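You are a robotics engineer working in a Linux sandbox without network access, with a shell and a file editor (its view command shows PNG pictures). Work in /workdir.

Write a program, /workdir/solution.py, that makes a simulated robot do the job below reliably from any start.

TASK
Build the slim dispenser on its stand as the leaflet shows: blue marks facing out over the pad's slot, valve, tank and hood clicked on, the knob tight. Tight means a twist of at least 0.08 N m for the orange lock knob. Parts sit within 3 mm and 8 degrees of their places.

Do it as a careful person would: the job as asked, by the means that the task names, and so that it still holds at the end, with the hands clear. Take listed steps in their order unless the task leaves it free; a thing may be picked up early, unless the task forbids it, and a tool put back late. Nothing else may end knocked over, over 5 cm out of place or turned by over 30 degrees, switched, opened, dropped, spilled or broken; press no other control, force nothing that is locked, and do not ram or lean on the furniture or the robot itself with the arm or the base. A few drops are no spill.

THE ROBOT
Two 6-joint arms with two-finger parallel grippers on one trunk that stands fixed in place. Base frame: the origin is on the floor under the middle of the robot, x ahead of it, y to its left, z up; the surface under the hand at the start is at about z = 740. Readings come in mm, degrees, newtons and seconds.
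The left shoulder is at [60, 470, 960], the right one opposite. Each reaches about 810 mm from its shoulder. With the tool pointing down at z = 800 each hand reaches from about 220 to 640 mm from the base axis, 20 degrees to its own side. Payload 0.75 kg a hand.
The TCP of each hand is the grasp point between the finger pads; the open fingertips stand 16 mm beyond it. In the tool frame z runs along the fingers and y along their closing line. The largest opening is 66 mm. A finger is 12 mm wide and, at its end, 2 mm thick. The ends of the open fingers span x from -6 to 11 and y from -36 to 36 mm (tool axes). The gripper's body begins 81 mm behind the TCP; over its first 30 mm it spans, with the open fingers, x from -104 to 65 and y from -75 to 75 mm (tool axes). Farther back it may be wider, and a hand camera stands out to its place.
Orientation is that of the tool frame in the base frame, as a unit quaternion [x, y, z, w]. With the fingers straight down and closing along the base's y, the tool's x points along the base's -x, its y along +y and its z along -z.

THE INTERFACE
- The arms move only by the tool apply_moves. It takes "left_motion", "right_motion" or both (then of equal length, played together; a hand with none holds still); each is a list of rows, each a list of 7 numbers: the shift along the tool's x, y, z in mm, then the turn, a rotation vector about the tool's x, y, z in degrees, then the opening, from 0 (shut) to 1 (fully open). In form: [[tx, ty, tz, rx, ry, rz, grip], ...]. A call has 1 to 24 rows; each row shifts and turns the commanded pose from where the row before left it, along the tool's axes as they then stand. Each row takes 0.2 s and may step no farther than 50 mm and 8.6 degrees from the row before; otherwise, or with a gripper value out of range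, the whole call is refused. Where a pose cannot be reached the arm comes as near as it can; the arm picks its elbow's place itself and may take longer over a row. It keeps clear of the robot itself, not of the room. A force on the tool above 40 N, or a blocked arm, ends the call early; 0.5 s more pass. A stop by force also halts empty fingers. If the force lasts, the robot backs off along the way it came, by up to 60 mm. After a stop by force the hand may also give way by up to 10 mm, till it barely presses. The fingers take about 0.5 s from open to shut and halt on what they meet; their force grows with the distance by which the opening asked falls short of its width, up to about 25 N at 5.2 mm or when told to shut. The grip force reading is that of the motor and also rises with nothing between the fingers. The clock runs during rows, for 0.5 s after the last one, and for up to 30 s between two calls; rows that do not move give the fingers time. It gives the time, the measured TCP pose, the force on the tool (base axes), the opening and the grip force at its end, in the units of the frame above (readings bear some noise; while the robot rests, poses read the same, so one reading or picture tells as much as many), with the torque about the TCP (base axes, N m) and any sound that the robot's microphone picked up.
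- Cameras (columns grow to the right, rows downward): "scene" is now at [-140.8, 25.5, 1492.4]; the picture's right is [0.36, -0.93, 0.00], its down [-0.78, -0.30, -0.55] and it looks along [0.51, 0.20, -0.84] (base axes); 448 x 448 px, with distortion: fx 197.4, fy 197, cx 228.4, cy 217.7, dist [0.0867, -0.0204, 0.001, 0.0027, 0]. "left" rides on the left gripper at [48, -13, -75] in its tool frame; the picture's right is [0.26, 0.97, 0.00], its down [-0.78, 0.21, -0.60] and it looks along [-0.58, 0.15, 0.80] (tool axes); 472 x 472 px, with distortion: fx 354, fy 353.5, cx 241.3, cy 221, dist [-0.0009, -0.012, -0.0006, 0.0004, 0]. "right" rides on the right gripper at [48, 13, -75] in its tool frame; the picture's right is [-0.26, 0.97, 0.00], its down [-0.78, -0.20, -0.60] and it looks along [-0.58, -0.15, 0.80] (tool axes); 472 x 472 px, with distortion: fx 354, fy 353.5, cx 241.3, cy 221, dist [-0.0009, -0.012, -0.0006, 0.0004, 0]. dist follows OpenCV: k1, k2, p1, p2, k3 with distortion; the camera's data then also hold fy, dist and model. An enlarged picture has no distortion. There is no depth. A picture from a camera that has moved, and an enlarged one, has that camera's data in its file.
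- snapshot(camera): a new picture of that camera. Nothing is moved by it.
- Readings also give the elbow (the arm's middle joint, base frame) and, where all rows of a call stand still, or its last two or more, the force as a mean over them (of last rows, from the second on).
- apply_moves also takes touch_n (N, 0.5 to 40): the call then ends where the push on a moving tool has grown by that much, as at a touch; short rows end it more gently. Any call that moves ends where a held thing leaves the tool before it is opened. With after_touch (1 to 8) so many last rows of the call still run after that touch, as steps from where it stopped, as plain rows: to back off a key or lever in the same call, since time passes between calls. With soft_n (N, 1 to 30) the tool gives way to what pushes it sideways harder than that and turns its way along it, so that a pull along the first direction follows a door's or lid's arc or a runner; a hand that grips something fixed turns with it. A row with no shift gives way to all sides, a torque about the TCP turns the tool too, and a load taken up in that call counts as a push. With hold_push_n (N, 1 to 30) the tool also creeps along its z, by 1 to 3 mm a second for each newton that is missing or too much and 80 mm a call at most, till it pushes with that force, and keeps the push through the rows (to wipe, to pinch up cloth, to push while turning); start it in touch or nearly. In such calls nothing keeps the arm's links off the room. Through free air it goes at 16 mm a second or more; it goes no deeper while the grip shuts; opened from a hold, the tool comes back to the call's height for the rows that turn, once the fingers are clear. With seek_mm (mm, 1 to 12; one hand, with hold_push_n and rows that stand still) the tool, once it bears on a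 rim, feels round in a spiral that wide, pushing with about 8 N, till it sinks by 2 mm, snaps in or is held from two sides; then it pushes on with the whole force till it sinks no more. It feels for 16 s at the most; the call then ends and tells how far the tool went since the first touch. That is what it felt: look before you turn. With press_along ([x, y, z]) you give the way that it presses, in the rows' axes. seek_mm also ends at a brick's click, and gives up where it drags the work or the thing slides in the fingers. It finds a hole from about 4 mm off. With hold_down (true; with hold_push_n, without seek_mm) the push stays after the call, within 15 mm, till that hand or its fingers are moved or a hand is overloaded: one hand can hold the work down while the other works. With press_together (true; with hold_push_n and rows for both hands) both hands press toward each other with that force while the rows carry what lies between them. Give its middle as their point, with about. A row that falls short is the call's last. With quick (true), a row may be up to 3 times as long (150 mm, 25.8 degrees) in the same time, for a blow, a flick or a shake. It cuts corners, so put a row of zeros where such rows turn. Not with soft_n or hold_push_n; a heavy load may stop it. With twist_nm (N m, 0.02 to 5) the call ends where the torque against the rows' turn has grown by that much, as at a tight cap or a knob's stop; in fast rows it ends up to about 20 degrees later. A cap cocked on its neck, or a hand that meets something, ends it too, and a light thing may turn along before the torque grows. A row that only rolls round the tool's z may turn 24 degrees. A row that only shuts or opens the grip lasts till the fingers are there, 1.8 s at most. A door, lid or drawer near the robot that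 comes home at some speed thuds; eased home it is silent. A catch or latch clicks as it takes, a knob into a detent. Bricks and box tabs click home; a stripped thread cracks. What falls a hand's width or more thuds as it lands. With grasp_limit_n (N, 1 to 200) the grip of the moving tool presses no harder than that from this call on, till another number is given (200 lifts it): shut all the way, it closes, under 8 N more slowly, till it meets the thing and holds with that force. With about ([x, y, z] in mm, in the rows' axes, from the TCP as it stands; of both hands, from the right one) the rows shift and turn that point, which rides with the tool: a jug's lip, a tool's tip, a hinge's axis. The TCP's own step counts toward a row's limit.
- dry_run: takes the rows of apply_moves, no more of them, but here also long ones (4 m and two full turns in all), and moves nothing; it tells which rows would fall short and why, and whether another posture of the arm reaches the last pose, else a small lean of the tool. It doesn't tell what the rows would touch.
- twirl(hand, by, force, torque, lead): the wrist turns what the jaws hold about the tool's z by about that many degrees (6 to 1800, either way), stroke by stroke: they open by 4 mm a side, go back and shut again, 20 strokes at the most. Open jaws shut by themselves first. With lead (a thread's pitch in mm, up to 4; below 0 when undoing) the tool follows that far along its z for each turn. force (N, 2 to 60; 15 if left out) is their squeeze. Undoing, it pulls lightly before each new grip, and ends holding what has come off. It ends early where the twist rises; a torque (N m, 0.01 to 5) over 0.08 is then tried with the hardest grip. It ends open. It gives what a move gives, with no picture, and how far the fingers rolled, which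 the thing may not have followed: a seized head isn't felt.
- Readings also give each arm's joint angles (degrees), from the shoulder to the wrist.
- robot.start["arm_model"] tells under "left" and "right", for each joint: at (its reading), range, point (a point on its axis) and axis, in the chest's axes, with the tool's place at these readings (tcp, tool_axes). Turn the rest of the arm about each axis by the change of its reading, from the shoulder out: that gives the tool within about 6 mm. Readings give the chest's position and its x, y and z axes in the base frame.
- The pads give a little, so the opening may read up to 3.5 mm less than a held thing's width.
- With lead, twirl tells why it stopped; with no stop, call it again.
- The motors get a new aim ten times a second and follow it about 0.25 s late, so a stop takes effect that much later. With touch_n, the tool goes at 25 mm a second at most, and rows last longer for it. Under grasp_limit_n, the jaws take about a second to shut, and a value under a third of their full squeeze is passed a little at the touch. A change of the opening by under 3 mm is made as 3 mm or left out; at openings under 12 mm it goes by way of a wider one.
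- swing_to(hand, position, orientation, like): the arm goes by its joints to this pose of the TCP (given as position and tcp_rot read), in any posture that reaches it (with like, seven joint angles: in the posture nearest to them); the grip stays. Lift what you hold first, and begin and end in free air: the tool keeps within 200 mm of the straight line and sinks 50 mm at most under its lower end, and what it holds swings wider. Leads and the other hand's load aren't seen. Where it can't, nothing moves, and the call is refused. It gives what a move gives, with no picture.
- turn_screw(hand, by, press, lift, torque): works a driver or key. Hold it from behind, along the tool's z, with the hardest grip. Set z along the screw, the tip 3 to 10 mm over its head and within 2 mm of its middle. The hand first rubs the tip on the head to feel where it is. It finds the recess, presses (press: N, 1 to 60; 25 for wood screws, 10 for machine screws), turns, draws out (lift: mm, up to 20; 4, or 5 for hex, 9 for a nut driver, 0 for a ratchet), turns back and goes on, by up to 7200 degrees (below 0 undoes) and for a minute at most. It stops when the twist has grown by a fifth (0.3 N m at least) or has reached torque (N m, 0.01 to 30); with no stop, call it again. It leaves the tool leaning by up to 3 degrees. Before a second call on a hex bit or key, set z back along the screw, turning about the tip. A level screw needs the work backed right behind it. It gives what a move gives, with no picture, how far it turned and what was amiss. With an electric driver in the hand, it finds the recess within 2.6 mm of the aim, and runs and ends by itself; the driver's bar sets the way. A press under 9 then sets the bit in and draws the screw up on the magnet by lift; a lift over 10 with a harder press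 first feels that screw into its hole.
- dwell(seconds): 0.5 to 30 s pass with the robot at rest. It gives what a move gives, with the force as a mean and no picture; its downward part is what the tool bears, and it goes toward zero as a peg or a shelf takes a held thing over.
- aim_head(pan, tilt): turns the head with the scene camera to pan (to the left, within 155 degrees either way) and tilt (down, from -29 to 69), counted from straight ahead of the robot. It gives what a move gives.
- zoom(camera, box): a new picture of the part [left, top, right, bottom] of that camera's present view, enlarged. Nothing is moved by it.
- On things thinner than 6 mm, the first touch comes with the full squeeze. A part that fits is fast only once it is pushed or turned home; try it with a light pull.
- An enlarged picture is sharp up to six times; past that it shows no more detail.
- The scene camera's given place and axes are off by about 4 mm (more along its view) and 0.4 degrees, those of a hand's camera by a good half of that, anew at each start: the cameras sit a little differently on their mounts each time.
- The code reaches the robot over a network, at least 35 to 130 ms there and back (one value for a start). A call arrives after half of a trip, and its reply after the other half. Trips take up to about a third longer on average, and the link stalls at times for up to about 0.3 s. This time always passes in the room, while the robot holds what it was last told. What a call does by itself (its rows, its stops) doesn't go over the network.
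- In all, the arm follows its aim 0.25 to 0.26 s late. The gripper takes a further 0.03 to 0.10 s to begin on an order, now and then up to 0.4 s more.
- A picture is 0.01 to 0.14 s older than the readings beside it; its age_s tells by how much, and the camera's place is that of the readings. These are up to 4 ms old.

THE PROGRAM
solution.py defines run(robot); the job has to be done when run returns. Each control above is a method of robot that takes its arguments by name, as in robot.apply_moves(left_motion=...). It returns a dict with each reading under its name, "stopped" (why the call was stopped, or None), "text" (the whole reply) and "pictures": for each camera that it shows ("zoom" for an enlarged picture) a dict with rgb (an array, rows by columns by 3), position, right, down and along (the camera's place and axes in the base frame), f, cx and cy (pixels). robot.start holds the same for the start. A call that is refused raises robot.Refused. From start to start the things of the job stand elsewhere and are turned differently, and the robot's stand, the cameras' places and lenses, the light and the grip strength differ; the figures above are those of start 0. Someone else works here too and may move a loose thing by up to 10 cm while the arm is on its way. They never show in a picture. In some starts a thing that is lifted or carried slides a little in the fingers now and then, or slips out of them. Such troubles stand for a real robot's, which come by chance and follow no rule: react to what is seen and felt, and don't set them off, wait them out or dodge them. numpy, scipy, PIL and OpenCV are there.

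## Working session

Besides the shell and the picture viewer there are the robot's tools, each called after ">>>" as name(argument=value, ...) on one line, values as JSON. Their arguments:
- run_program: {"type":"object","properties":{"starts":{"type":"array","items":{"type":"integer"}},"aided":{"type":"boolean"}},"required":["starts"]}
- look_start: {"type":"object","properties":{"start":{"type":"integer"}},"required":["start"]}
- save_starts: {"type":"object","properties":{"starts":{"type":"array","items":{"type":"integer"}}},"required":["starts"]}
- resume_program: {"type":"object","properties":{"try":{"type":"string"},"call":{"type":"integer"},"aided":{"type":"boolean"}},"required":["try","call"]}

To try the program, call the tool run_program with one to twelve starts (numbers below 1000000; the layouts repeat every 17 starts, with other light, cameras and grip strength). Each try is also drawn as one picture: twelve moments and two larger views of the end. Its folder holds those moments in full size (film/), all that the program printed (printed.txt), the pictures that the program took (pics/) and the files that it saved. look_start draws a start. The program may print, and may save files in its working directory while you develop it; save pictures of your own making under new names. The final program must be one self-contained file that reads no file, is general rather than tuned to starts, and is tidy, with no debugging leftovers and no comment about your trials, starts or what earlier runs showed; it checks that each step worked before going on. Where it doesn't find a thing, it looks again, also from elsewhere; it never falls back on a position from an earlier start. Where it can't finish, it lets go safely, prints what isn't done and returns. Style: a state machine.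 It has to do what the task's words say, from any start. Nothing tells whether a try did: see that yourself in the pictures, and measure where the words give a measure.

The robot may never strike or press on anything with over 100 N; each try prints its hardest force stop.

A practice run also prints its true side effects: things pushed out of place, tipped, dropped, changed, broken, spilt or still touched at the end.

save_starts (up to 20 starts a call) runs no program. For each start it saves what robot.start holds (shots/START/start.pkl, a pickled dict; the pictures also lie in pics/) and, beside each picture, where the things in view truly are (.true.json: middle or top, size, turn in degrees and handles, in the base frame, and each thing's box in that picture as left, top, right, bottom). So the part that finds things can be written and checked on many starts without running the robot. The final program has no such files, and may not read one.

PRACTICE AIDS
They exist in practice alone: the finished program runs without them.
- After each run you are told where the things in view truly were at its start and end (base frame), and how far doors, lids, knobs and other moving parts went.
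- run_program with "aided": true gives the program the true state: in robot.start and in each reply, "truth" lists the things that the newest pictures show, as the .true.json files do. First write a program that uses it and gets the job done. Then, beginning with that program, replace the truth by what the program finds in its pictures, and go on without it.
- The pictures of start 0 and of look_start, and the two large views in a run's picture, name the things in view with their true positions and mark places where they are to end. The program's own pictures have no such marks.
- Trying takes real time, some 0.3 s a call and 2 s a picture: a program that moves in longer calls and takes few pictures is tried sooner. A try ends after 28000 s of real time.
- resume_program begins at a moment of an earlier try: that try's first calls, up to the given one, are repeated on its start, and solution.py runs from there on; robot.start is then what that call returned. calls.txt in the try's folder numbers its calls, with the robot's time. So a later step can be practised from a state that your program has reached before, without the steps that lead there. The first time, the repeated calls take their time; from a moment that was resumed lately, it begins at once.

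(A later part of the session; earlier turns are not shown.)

>>> run_program(starts=[230,240,241,242,243,244,245,246,247,248,249,250])

```text
start 230: the program ran to its end; ended at 1057 s after 740 calls; force stops 0; side effects: none; picture: runs/101_start230/film.png
truly, at the start (base frame, mm): white nozzle middle [439.0, -43.0, 760.0], turned -172.0 degrees; blue pump middle [375.0, -150.0, 784.0], turned -90.0 degrees; grey push pad middle [485.0, -105.0, 775.0], turned -90.0 degrees; yellow strainer middle [313.0, -133.0, 758.0], turned -160.0 degrees; red valve middle [375.0, -200.0, 776.0], turned -90.0 degrees; dispenser tank body middle [320.0, 21.0, 768.0], turned -67.0 degrees; tank hood middle [427.0, 175.0, 757.0], turned 107.0 degrees; orange lock knob middle [347.0, 181.0, 747.0], turned 20.0 degrees; dispenser leaflet middle [654.0, -47.0, 873.0], turned -88.0 degrees; blue cartridge middle [450.0, 520.0, 772.0], turned -90.0 degrees
truly, at the end (base frame, mm): grey push pad middle [429.0, 40.0, 807.0], turned -90.0 degrees; dispenser tank body middle [470.0, 40.0, 852.0], turned -91.0 degrees; tank hood middle [470.0, 40.0, 935.0], turned 89.0 degrees; orange lock knob middle [470.0, 40.0, 950.0], turned 163.0 degrees; blue cartridge middle [450.0, 520.0, 772.0], turned -90.0 degrees; chrome push cap middle [490.0, 690.0, 861.0], turned -90.0 degrees
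truly, parts that move: light switch rocker turns from -7 (shut) to 7 (open) degrees: 7 at the start, 7 to 7 on the way, 7 at the end
The dispenser is built.

start 240: the program ran to its end; ended at 1043 s after 790 calls; force stops 0; side effects: none; picture: runs/101_start240/film.png
truly, at the start (base frame, mm): white nozzle middle [371.0, 28.0, 760.0], turned 140.0 degrees; blue pump middle [375.0, -150.0, 784.0], turned -90.0 degrees; grey push pad middle [485.0, -105.0, 775.0], turned -90.0 degrees; yellow strainer middle [548.0, -35.0, 758.0], turned 92.0 degrees; red valve middle [375.0, -200.0, 776.0], turned -90.0 degrees; dispenser tank body middle [491.0, 191.0, 768.0], turned 64.0 degrees; tank hood middle [577.0, 357.0, 757.0], turned -77.0 degrees; orange lock knob middle [370.0, 106.0, 747.0], turned 50.0 degrees; dispenser leaflet middle [695.0, 38.0, 873.0], turned -90.0 degrees
truly, at the end (base frame, mm): white nozzle middle [470.0, 40.0, 782.0], turned 79.0 degrees; grey push pad middle [429.0, 40.0, 807.0], turned -90.0 degrees; dispenser tank body middle [470.0, 40.0, 852.0], turned -91.0 degrees; tank hood middle [470.0, 40.0, 935.0], turned -91.0 degrees; orange lock knob middle [470.0, 40.0, 950.0], turned 133.0 degrees; blue cartridge middle [450.0, 520.0, 772.0], turned -90.0 degrees; chrome push cap middle [490.0, 690.0, 861.0], turned -90.0 degrees
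truly, parts that move: light switch rocker turns from -7 (shut) to 7 (open) degrees: 7 at the start, 7 to 7 on the way, 7 at the end
The dispenser is built.

start 241: the program ran to its end; ended at 1149 s after 852 calls; force stops 0; side effects: none; picture: runs/101_start241/film.png
truly, at the start (base frame, mm): white nozzle middle [583.0, -214.0, 760.0], turned 34.0 degrees; blue pump middle [425.0, -200.0, 784.0], turned -90.0 degrees; grey push pad middle [535.0, -155.0, 775.0], turned -90.0 degrees; yellow strainer middle [414.0, -80.0, 758.0], turned 160.0 degrees; red valve middle [425.0, -250.0, 776.0], turned -90.0 degrees; dispenser tank body middle [376.0, 305.0, 768.0], turned -2.0 degrees; tank hood middle [507.0, 302.0, 757.0], turned 7.0 degrees; orange lock knob middle [357.0, 119.0, 747.0], turned 76.0 degrees
truly, at the end (base frame, mm): grey push pad middle [478.0, -10.0, 807.0], turned -89.0 degrees; yellow strainer middle [520.0, -10.0, 919.0], turned -139.0 degrees; dispenser tank body middle [520.0, -10.0, 852.0], turned -91.0 degrees; tank hood middle [520.0, -10.0, 935.0], turned 89.0 degrees; orange lock knob middle [520.0, -10.0, 950.0], turned 156.0 degrees; blue cartridge middle [500.0, 470.0, 772.0], turned -90.0 degrees; chrome push cap middle [540.0, 640.0, 861.0], turned -90.0 degrees
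truly, parts that move: light switch rocker turns from -7 (shut) to 7 (open) degrees: 7 at the start, 7 to 7 on the way, 7 at the end
The dispenser is built.

start 242: the program ran to its end; ended at 1181 s after 906 calls; force stops 0; side effects: none; picture: runs/101_start242/film.png
truly, at the start (base frame, mm): white nozzle middle [330.0, -211.0, 760.0], turned 49.0 degrees; blue pump middle [325.0, -100.0, 784.0], turned -90.0 degrees; grey push pad middle [435.0, -55.0, 775.0], turned -90.0 degrees; yellow strainer middle [293.0, 27.0, 758.0], turned -18.0 degrees; red valve middle [325.0, -150.0, 776.0], turned -90.0 degrees; dispenser tank body middle [340.0, 264.0, 768.0], turned 67.0 degrees; tank hood middle [306.0, 119.0, 757.0], turned 44.0 degrees; orange lock knob middle [465.0, 206.0, 747.0], turned -160.0 degrees; dispenser leaflet middle [639.0, 90.0, 873.0], turned -90.0 degrees
truly, at the end (base frame, mm): grey push pad middle [379.0, 90.0, 807.0], turned -90.0 degrees; yellow strainer middle [420.0, 91.0, 919.0], turned -110.0 degrees; dispenser tank body middle [420.0, 90.0, 852.0], turned -91.0 degrees; tank hood middle [420.0, 90.0, 935.0], turned 90.0 degrees; orange lock knob middle [420.0, 90.0, 950.0], turned -25.0 degrees; blue cartridge middle [400.0, 570.0, 772.0], turned -90.0 degrees; chrome push cap middle [440.0, 740.0, 861.0], turned -90.0 degrees
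truly, parts that move: light switch rocker turns from -7 (shut) to 7 (open) degrees: 7 at the start, 7 to 7 on the way, 7 at the end
The dispenser is built.

start 243: the program ran to its end; ended at 1228 s after 942 calls; force stops 0; side effects: none; picture: runs/101_start243/film.png
truly, at the start (base frame, mm): white nozzle middle [510.0, -242.0, 760.0], turned 144.0 degrees; blue pump middle [425.0, -200.0, 784.0], turned -90.0 degrees; grey push pad middle [535.0, -155.0, 775.0], turned -90.0 degrees; yellow strainer middle [701.0, 288.0, 758.0], turned 122.0 degrees; red valve middle [425.0, -250.0, 776.0], turned -90.0 degrees; dispenser tank body middle [387.0, 56.0, 768.0], turned -179.0 degrees; tank hood middle [405.0, 367.0, 757.0], turned 54.0 degrees; orange lock knob middle [513.0, 100.0, 747.0], turned 19.0 degrees
truly, at the end (base frame, mm): grey push pad middle [478.0, -10.0, 807.0], turned -91.0 degrees; yellow strainer middle [520.0, -9.0, 919.0], turned 89.0 degrees; dispenser tank body middle [520.0, -10.0, 852.0], turned -91.0 degrees; tank hood middle [520.0, -10.0, 935.0], turned -90.0 degrees; orange lock knob middle [520.0, -10.0, 950.0], turned 78.0 degrees; chrome push cap middle [540.0, 640.0, 861.0], turned -90.0 degrees; blue cartridge middle [500.0, 470.0, 772.0], turned -90.0 degrees
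truly, parts that move: light switch rocker turns from -7 (shut) to 7 (open) degrees: 7 at the start, 7 to 7 on the way, 7 at the end
The dispenser is built.

start 244: the program ran to its end; ended at 1058 s after 757 calls; force stops 0; side effects: none; picture: runs/101_start244/film.png
truly, at the start (base frame, mm): white nozzle middle [253.0, 210.0, 760.0], turned -94.0 degrees; blue pump middle [325.0, -100.0, 784.0], turned -90.0 degrees; grey push pad middle [435.0, -55.0, 775.0], turned -90.0 degrees; yellow strainer middle [500.0, 15.0, 758.0], turned 102.0 degrees; red valve middle [325.0, -150.0, 776.0], turned -90.0 degrees; dispenser tank body middle [282.0, 368.0, 768.0], turned 73.0 degrees; tank hood middle [336.0, 216.0, 757.0], turned -122.0 degrees; orange lock knob middle [321.0, 37.0, 747.0], turned -151.0 degrees; dispenser leaflet middle [639.0, 90.0, 873.0], turned -90.0 degrees; blue cartridge middle [400.0, 570.0, 772.0], turned -90.0 degrees
truly, at the end (base frame, mm): grey push pad middle [378.0, 90.0, 807.0], turned -89.0 degrees; dispenser tank body middle [420.0, 90.0, 852.0], turned -91.0 degrees; tank hood middle [420.0, 90.0, 935.0], turned 89.0 degrees; orange lock knob middle [420.0, 90.0, 950.0], turned 91.0 degrees; blue cartridge middle [400.0, 570.0, 772.0], turned -90.0 degrees; chrome push cap middle [440.0, 740.0, 861.0], turned -90.0 degrees
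truly, parts that move: light switch rocker turns from -7 (shut) to 7 (open) degrees: 7 at the start, 7 to 7 on the way, 7 at the end
The dispenser is built.

start 245: the program ran to its end; ended at 996 s after 710 calls; force stops 0; side effects: none; picture: runs/101_start245/film.png
truly, at the start (base frame, mm): white nozzle middle [455.0, -85.0, 760.0], turned 122.0 degrees; blue pump middle [375.0, -50.0, 784.0], turned -90.0 degrees; grey push pad middle [485.0, -5.0, 775.0], turned -90.0 degrees; yellow strainer middle [508.0, 449.0, 758.0], turned -174.0 degrees; red valve middle [375.0, -100.0, 776.0], turned -90.0 degrees; dispenser tank body middle [367.0, 116.0, 768.0], turned -81.0 degrees; tank hood middle [349.0, 324.0, 757.0], turned -92.0 degrees; orange lock knob middle [290.0, 260.0, 747.0], turned -54.0 degrees; dispenser leaflet middle [657.0, 170.0, 873.0], turned -92.0 degrees
truly, at the end (base frame, mm): grey push pad middle [429.0, 140.0, 807.0], turned -90.0 degrees; dispenser tank body middle [470.0, 140.0, 852.0], turned -91.0 degrees; tank hood middle [470.0, 140.0, 935.0], turned 90.0 degrees; orange lock knob middle [470.0, 140.0, 950.0], turned 42.0 degrees; blue cartridge middle [450.0, 620.0, 772.0], turned -90.0 degrees; chrome push cap middle [490.0, 790.0, 861.0], turned -90.0 degrees
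truly, parts that move: light switch rocker turns from -7 (shut) to 7 (open) degrees: 7 at the start, 7 to 7 on the way, 7 at the end
The dispenser is built.

start 246: the program ran to its end; ended at 1125 s after 761 calls; force stops 0; side effects: none; picture: runs/101_start246/film.png
truly, at the start (base frame, mm): white nozzle middle [282.0, -152.0, 760.0], turned -146.0 degrees; blue pump middle [325.0, -100.0, 784.0], turned -90.0 degrees; grey push pad middle [435.0, -55.0, 775.0], turned -90.0 degrees; yellow strainer middle [302.0, 195.0, 758.0], turned 159.0 degrees; red valve middle [325.0, -150.0, 776.0], turned -90.0 degrees; dispenser tank body middle [292.0, 76.0, 768.0], turned -15.0 degrees; tank hood middle [461.0, 192.0, 757.0], turned -180.0 degrees; orange lock knob middle [400.0, 227.0, 747.0], turned -161.0 degrees; dispenser leaflet middle [628.0, 104.0, 873.0], turned -88.0 degrees
truly, at the end (base frame, mm): grey push pad middle [379.0, 90.0, 807.0], turned -90.0 degrees; dispenser tank body middle [420.0, 90.0, 852.0], turned -91.0 degrees; tank hood middle [420.0, 90.0, 935.0], turned -91.0 degrees; orange lock knob middle [420.0, 90.0, 950.0], turned -33.0 degrees; blue cartridge middle [400.0, 570.0, 772.0], turned -90.0 degrees; chrome push cap middle [440.0, 740.0, 861.0], turned -90.0 degrees
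truly, parts that move: light switch rocker turns from -7 (shut) to 7 (open) degrees: 7 at the start, 7 to 7 on the way, 7 at the end
The dispenser is built.

start 247: the program ran to its end; ended at 1003 s after 739 calls; force stops 0; side effects: none; picture: runs/101_start247/film.png
truly, at the start (base frame, mm): white nozzle middle [439.0, -43.0, 760.0], turned -172.0 degrees; blue pump middle [375.0, -150.0, 784.0], turned -90.0 degrees; grey push pad middle [485.0, -105.0, 775.0], turned -90.0 degrees; yellow strainer middle [313.0, -133.0, 758.0], turned -160.0 degrees; red valve middle [375.0, -200.0, 776.0], turned -90.0 degrees; dispenser tank body middle [320.0, 21.0, 768.0], turned -67.0 degrees; tank hood middle [427.0, 175.0, 757.0], turned 107.0 degrees; orange lock knob middle [347.0, 181.0, 747.0], turned 20.0 degrees; dispenser leaflet middle [654.0, -47.0, 873.0], turned -88.0 degrees
truly, at the end (base frame, mm): white nozzle middle [470.0, 41.0, 782.0], turned 110.0 degrees; grey push pad middle [429.0, 40.0, 807.0], turned -90.0 degrees; dispenser tank body middle [470.0, 40.0, 852.0], turned -91.0 degrees; tank hood middle [470.0, 40.0, 935.0], turned 90.0 degrees; orange lock knob middle [470.0, 40.0, 950.0], turned 142.0 degrees; blue cartridge middle [450.0, 520.0, 772.0], turned -90.0 degrees; chrome push cap middle [490.0, 690.0, 861.0], turned -90.0 degrees
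truly, parts that move: light switch rocker turns from -7 (shut) to 7 (open) degrees: 7 at the start, 7 to 7 on the way, 7 at the end
The dispenser is built.

start 248: the program ran to its end; ended at 1640 s after 1155 calls; force stops 0; side effects: none; picture: runs/101_start248/film.png
truly, at the start (base frame, mm): white nozzle middle [342.0, -18.0, 749.0], turned -72.0 degrees; blue pump middle [325.0, -200.0, 784.0], turned -90.0 degrees; grey push pad middle [435.0, -155.0, 775.0], turned -90.0 degrees; yellow strainer middle [303.0, -2.0, 758.0], turned -166.0 degrees; red valve middle [325.0, -250.0, 776.0], turned -90.0 degrees; dispenser tank body middle [429.0, 86.0, 768.0], turned 3.0 degrees; tank hood middle [327.0, 317.0, 757.0], turned -164.0 degrees; orange lock knob middle [320.0, 105.0, 747.0], turned 150.0 degrees; dispenser leaflet middle [621.0, -13.0, 873.0], turned -90.0 degrees; blue cartridge middle [400.0, 470.0, 772.0], turned -90.0 degrees
truly, at the end (base frame, mm): white nozzle middle [421.0, -10.0, 782.0], turned 99.0 degrees; grey push pad middle [378.0, -10.0, 807.0], turned -90.0 degrees; yellow strainer middle [420.0, -11.0, 919.0], turned 43.0 degrees; dispenser tank body middle [420.0, -10.0, 852.0], turned -91.0 degrees; tank hood middle [420.0, -10.0, 935.0], turned -90.0 degrees; orange lock knob middle [420.0, -10.0, 950.0], turned 59.0 degrees; chrome push cap middle [440.0, 640.0, 861.0], turned -90.0 degrees; blue cartridge middle [400.0, 470.0, 772.0], turned -90.0 degrees; push tap leaflet middle [639.0, 640.0, 873.0], turned -90.0 degrees
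truly, parts that move: light switch rocker turns from -7 (shut) to 7 (open) degrees: 7 at the start, 7 to 7 on the way, 7 at the end
The dispenser is built.

start 249: the program ran to its end; ended at 1060 s after 789 calls; force stops 0; side effects: none; picture: runs/101_start249/film.png
truly, at the start (base frame, mm): white nozzle middle [545.0, -143.0, 760.0], turned 88.0 degrees; blue pump middle [375.0, -250.0, 784.0], turned -90.0 degrees; grey push pad middle [485.0, -205.0, 775.0], turned -90.0 degrees; yellow strainer middle [405.0, -155.0, 758.0], turned -65.0 degrees; red valve middle [375.0, -300.0, 776.0], turned -90.0 degrees; dispenser tank body middle [341.0, 50.0, 768.0], turned -78.0 degrees; tank hood middle [573.0, 224.0, 757.0], turned 52.0 degrees; orange lock knob middle [477.0, 91.0, 747.0], turned -106.0 degrees; dispenser leaflet middle [689.0, -60.0, 873.0], turned -90.0 degrees; blue cartridge middle [450.0, 420.0, 772.0], turned -90.0 degrees
truly, at the end (base frame, mm): grey push pad middle [429.0, -60.0, 807.0], turned -90.0 degrees; dispenser tank body middle [470.0, -60.0, 852.0], turned -91.0 degrees; tank hood middle [470.0, -60.0, 935.0], turned 88.0 degrees; orange lock knob middle [470.0, -60.0, 950.0], turned -56.0 degrees; chrome push cap middle [490.0, 590.0, 861.0], turned -90.0 degrees; blue cartridge middle [450.0, 420.0, 772.0], turned -90.0 degrees
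truly, parts that move: light switch rocker turns from -7 (shut) to 7 (open) degrees: 7 at the start, 7 to 7 on the way, 7 at the end
The dispenser is built.

start 250: the program ran to its end; ended at 1151 s after 838 calls; force stops 0; side effects: none; picture: runs/101_start250/film.png
truly, at the start (base frame, mm): white nozzle middle [385.0, 29.0, 760.0], turned -54.0 degrees; blue pump middle [375.0, -100.0, 784.0], turned -90.0 degrees; grey push pad middle [485.0, -55.0, 775.0], turned -90.0 degrees; yellow strainer middle [293.0, 82.0, 758.0], turned -106.0 degrees; red valve middle [375.0, -150.0, 776.0], turned -90.0 degrees; dispenser tank body middle [467.0, 187.0, 768.0], turned 12.0 degrees; tank hood middle [325.0, 230.0, 757.0], turned -51.0 degrees; orange lock knob middle [448.0, 282.0, 747.0], turned -150.0 degrees; dispenser leaflet middle [695.0, 79.0, 873.0], turned -89.0 degrees
truly, at the end (base frame, mm): white nozzle middle [470.0, 90.0, 782.0], turned -151.0 degrees; grey push pad middle [429.0, 90.0, 807.0], turned -89.0 degrees; yellow strainer middle [470.0, 90.0, 919.0], turned 151.0 degrees; dispenser tank body middle [470.0, 90.0, 852.0], turned -91.0 degrees; tank hood middle [470.0, 90.0, 935.0], turned -90.0 degrees; orange lock knob middle [470.0, 90.0, 950.0], turned 141.0 degrees; blue cartridge middle [450.0, 570.0, 772.0], turned -90.0 degrees; chrome push cap middle [490.0, 740.0, 861.0], turned -90.0 degrees
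truly, parts that move: light switch rocker turns from -7 (shut) to 7 (open) degrees: 7 at the start, 7 to 7 on the way, 7 at the end
The dispenser is built.
```

```bash
cd /workdir && cmp solution.py runs/101_start250/solution.py && echo same; for r in runs/101_start*; do echo -n "$r dwells: "; grep dwell $r/calls.txt | awk '{printf "%s ", $2}'; echo; done; python - <<'E'
import glob
for r in ('runs/101_start248','runs/100_start231'):
    calls=[l.split() for l in open(r+'/calls.txt')]; t={int(c[0]):c[1] for c in calls if len(c)>3}
    z={int(c[0]) for c in calls if len(c)>3 and c[3]=='zoom'}
    print(r,[(n,t[n]) for n in sorted(z) if all(n+i in z for i in range(6))])
E
python ps.py 101_start248 30 1640 9 c9 s170
```

```text
same
runs/101_start230 dwells: 
runs/101_start240 dwells: 
runs/101_start241 dwells: 
runs/101_start242 dwells: 
runs/101_start243 dwells: 
runs/101_start244 dwells: 
runs/101_start245 dwells: 
runs/101_start246 dwells: 
runs/101_start247 dwells: 
runs/101_start248 dwells: 
runs/101_start249 dwells: 
runs/101_start250 dwells: 
runs/101_start248 [(13, '15.9'), (45, '72.6'), (320, '504.5'), (381, '578.9'), (438, '646.8'), (496, '717.0'), (542, '775.5'), (583, '828.7'), (669, '929.6'), (726, '1000.9'), (784, '1069.6'), (856, '1151.6'), (1150, '1639.2')]
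runs/100_start231 [(13, '15.4'), (27, '43.1'), (92, '121.7'), (145, '185.6'), (203, '257.1'), (248, '317.2'), (270, '349.0'), (343, '437.1'), (401, '514.2'), (482, '606.2'), (563, '691.3'), (848, '1175.8')]
452 452
```

View /tmp/a.png

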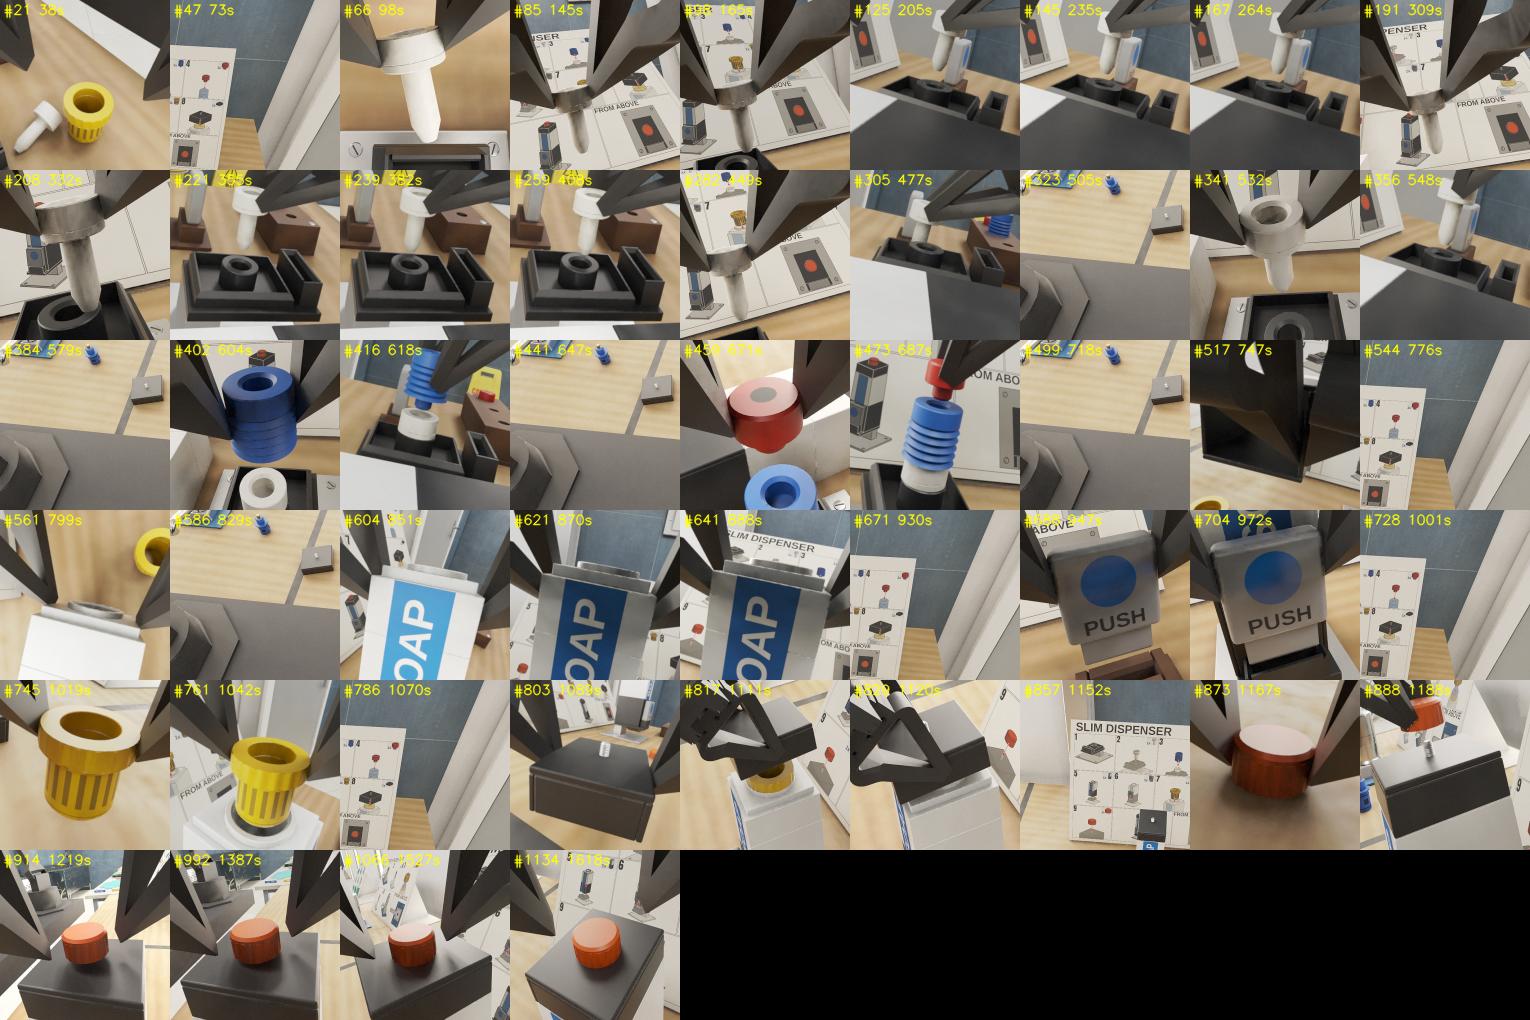

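View /workdir/runs/101_start248/film.png

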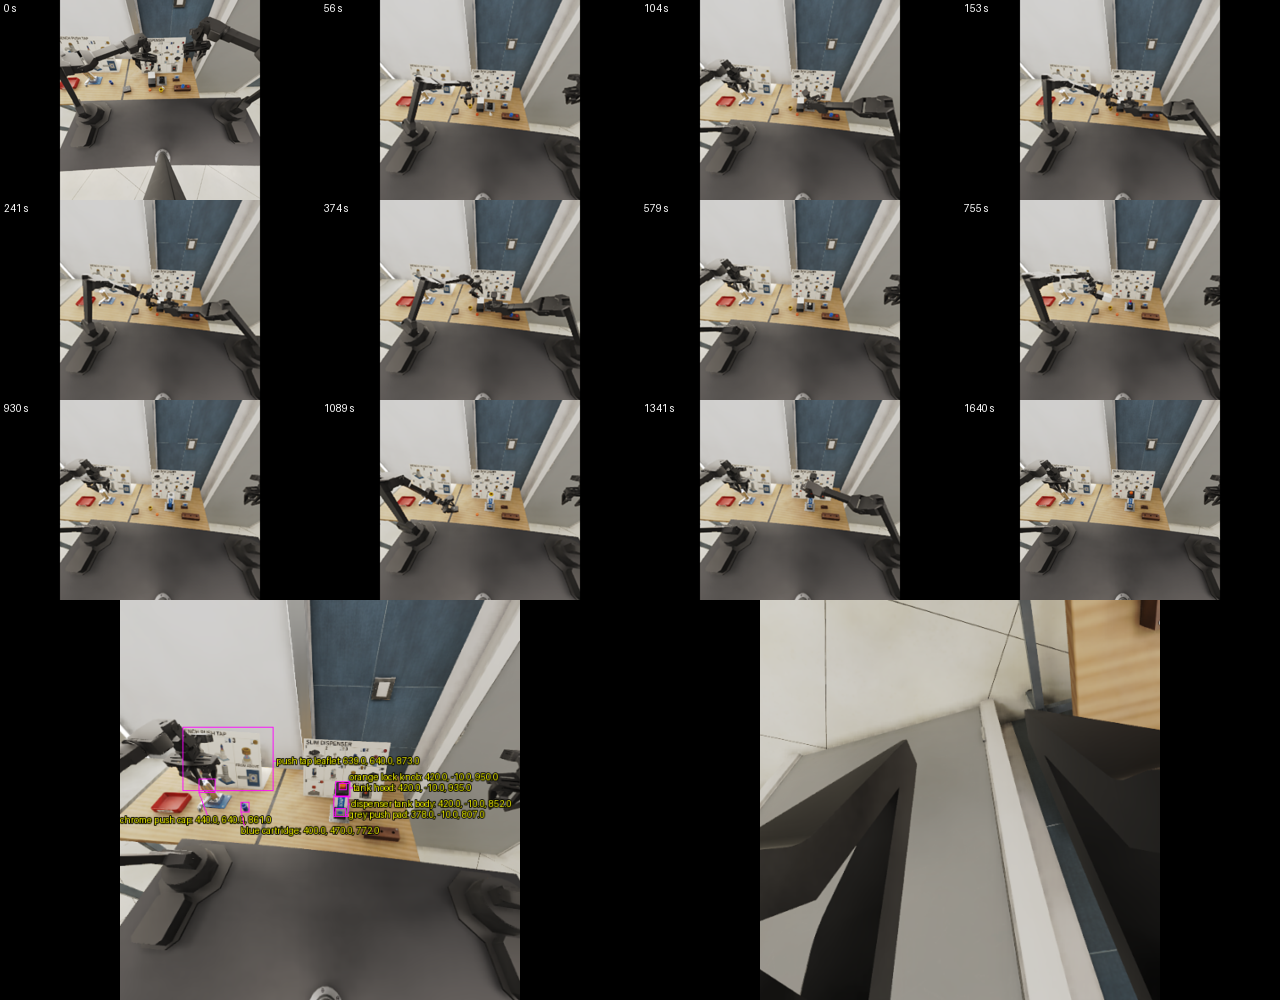

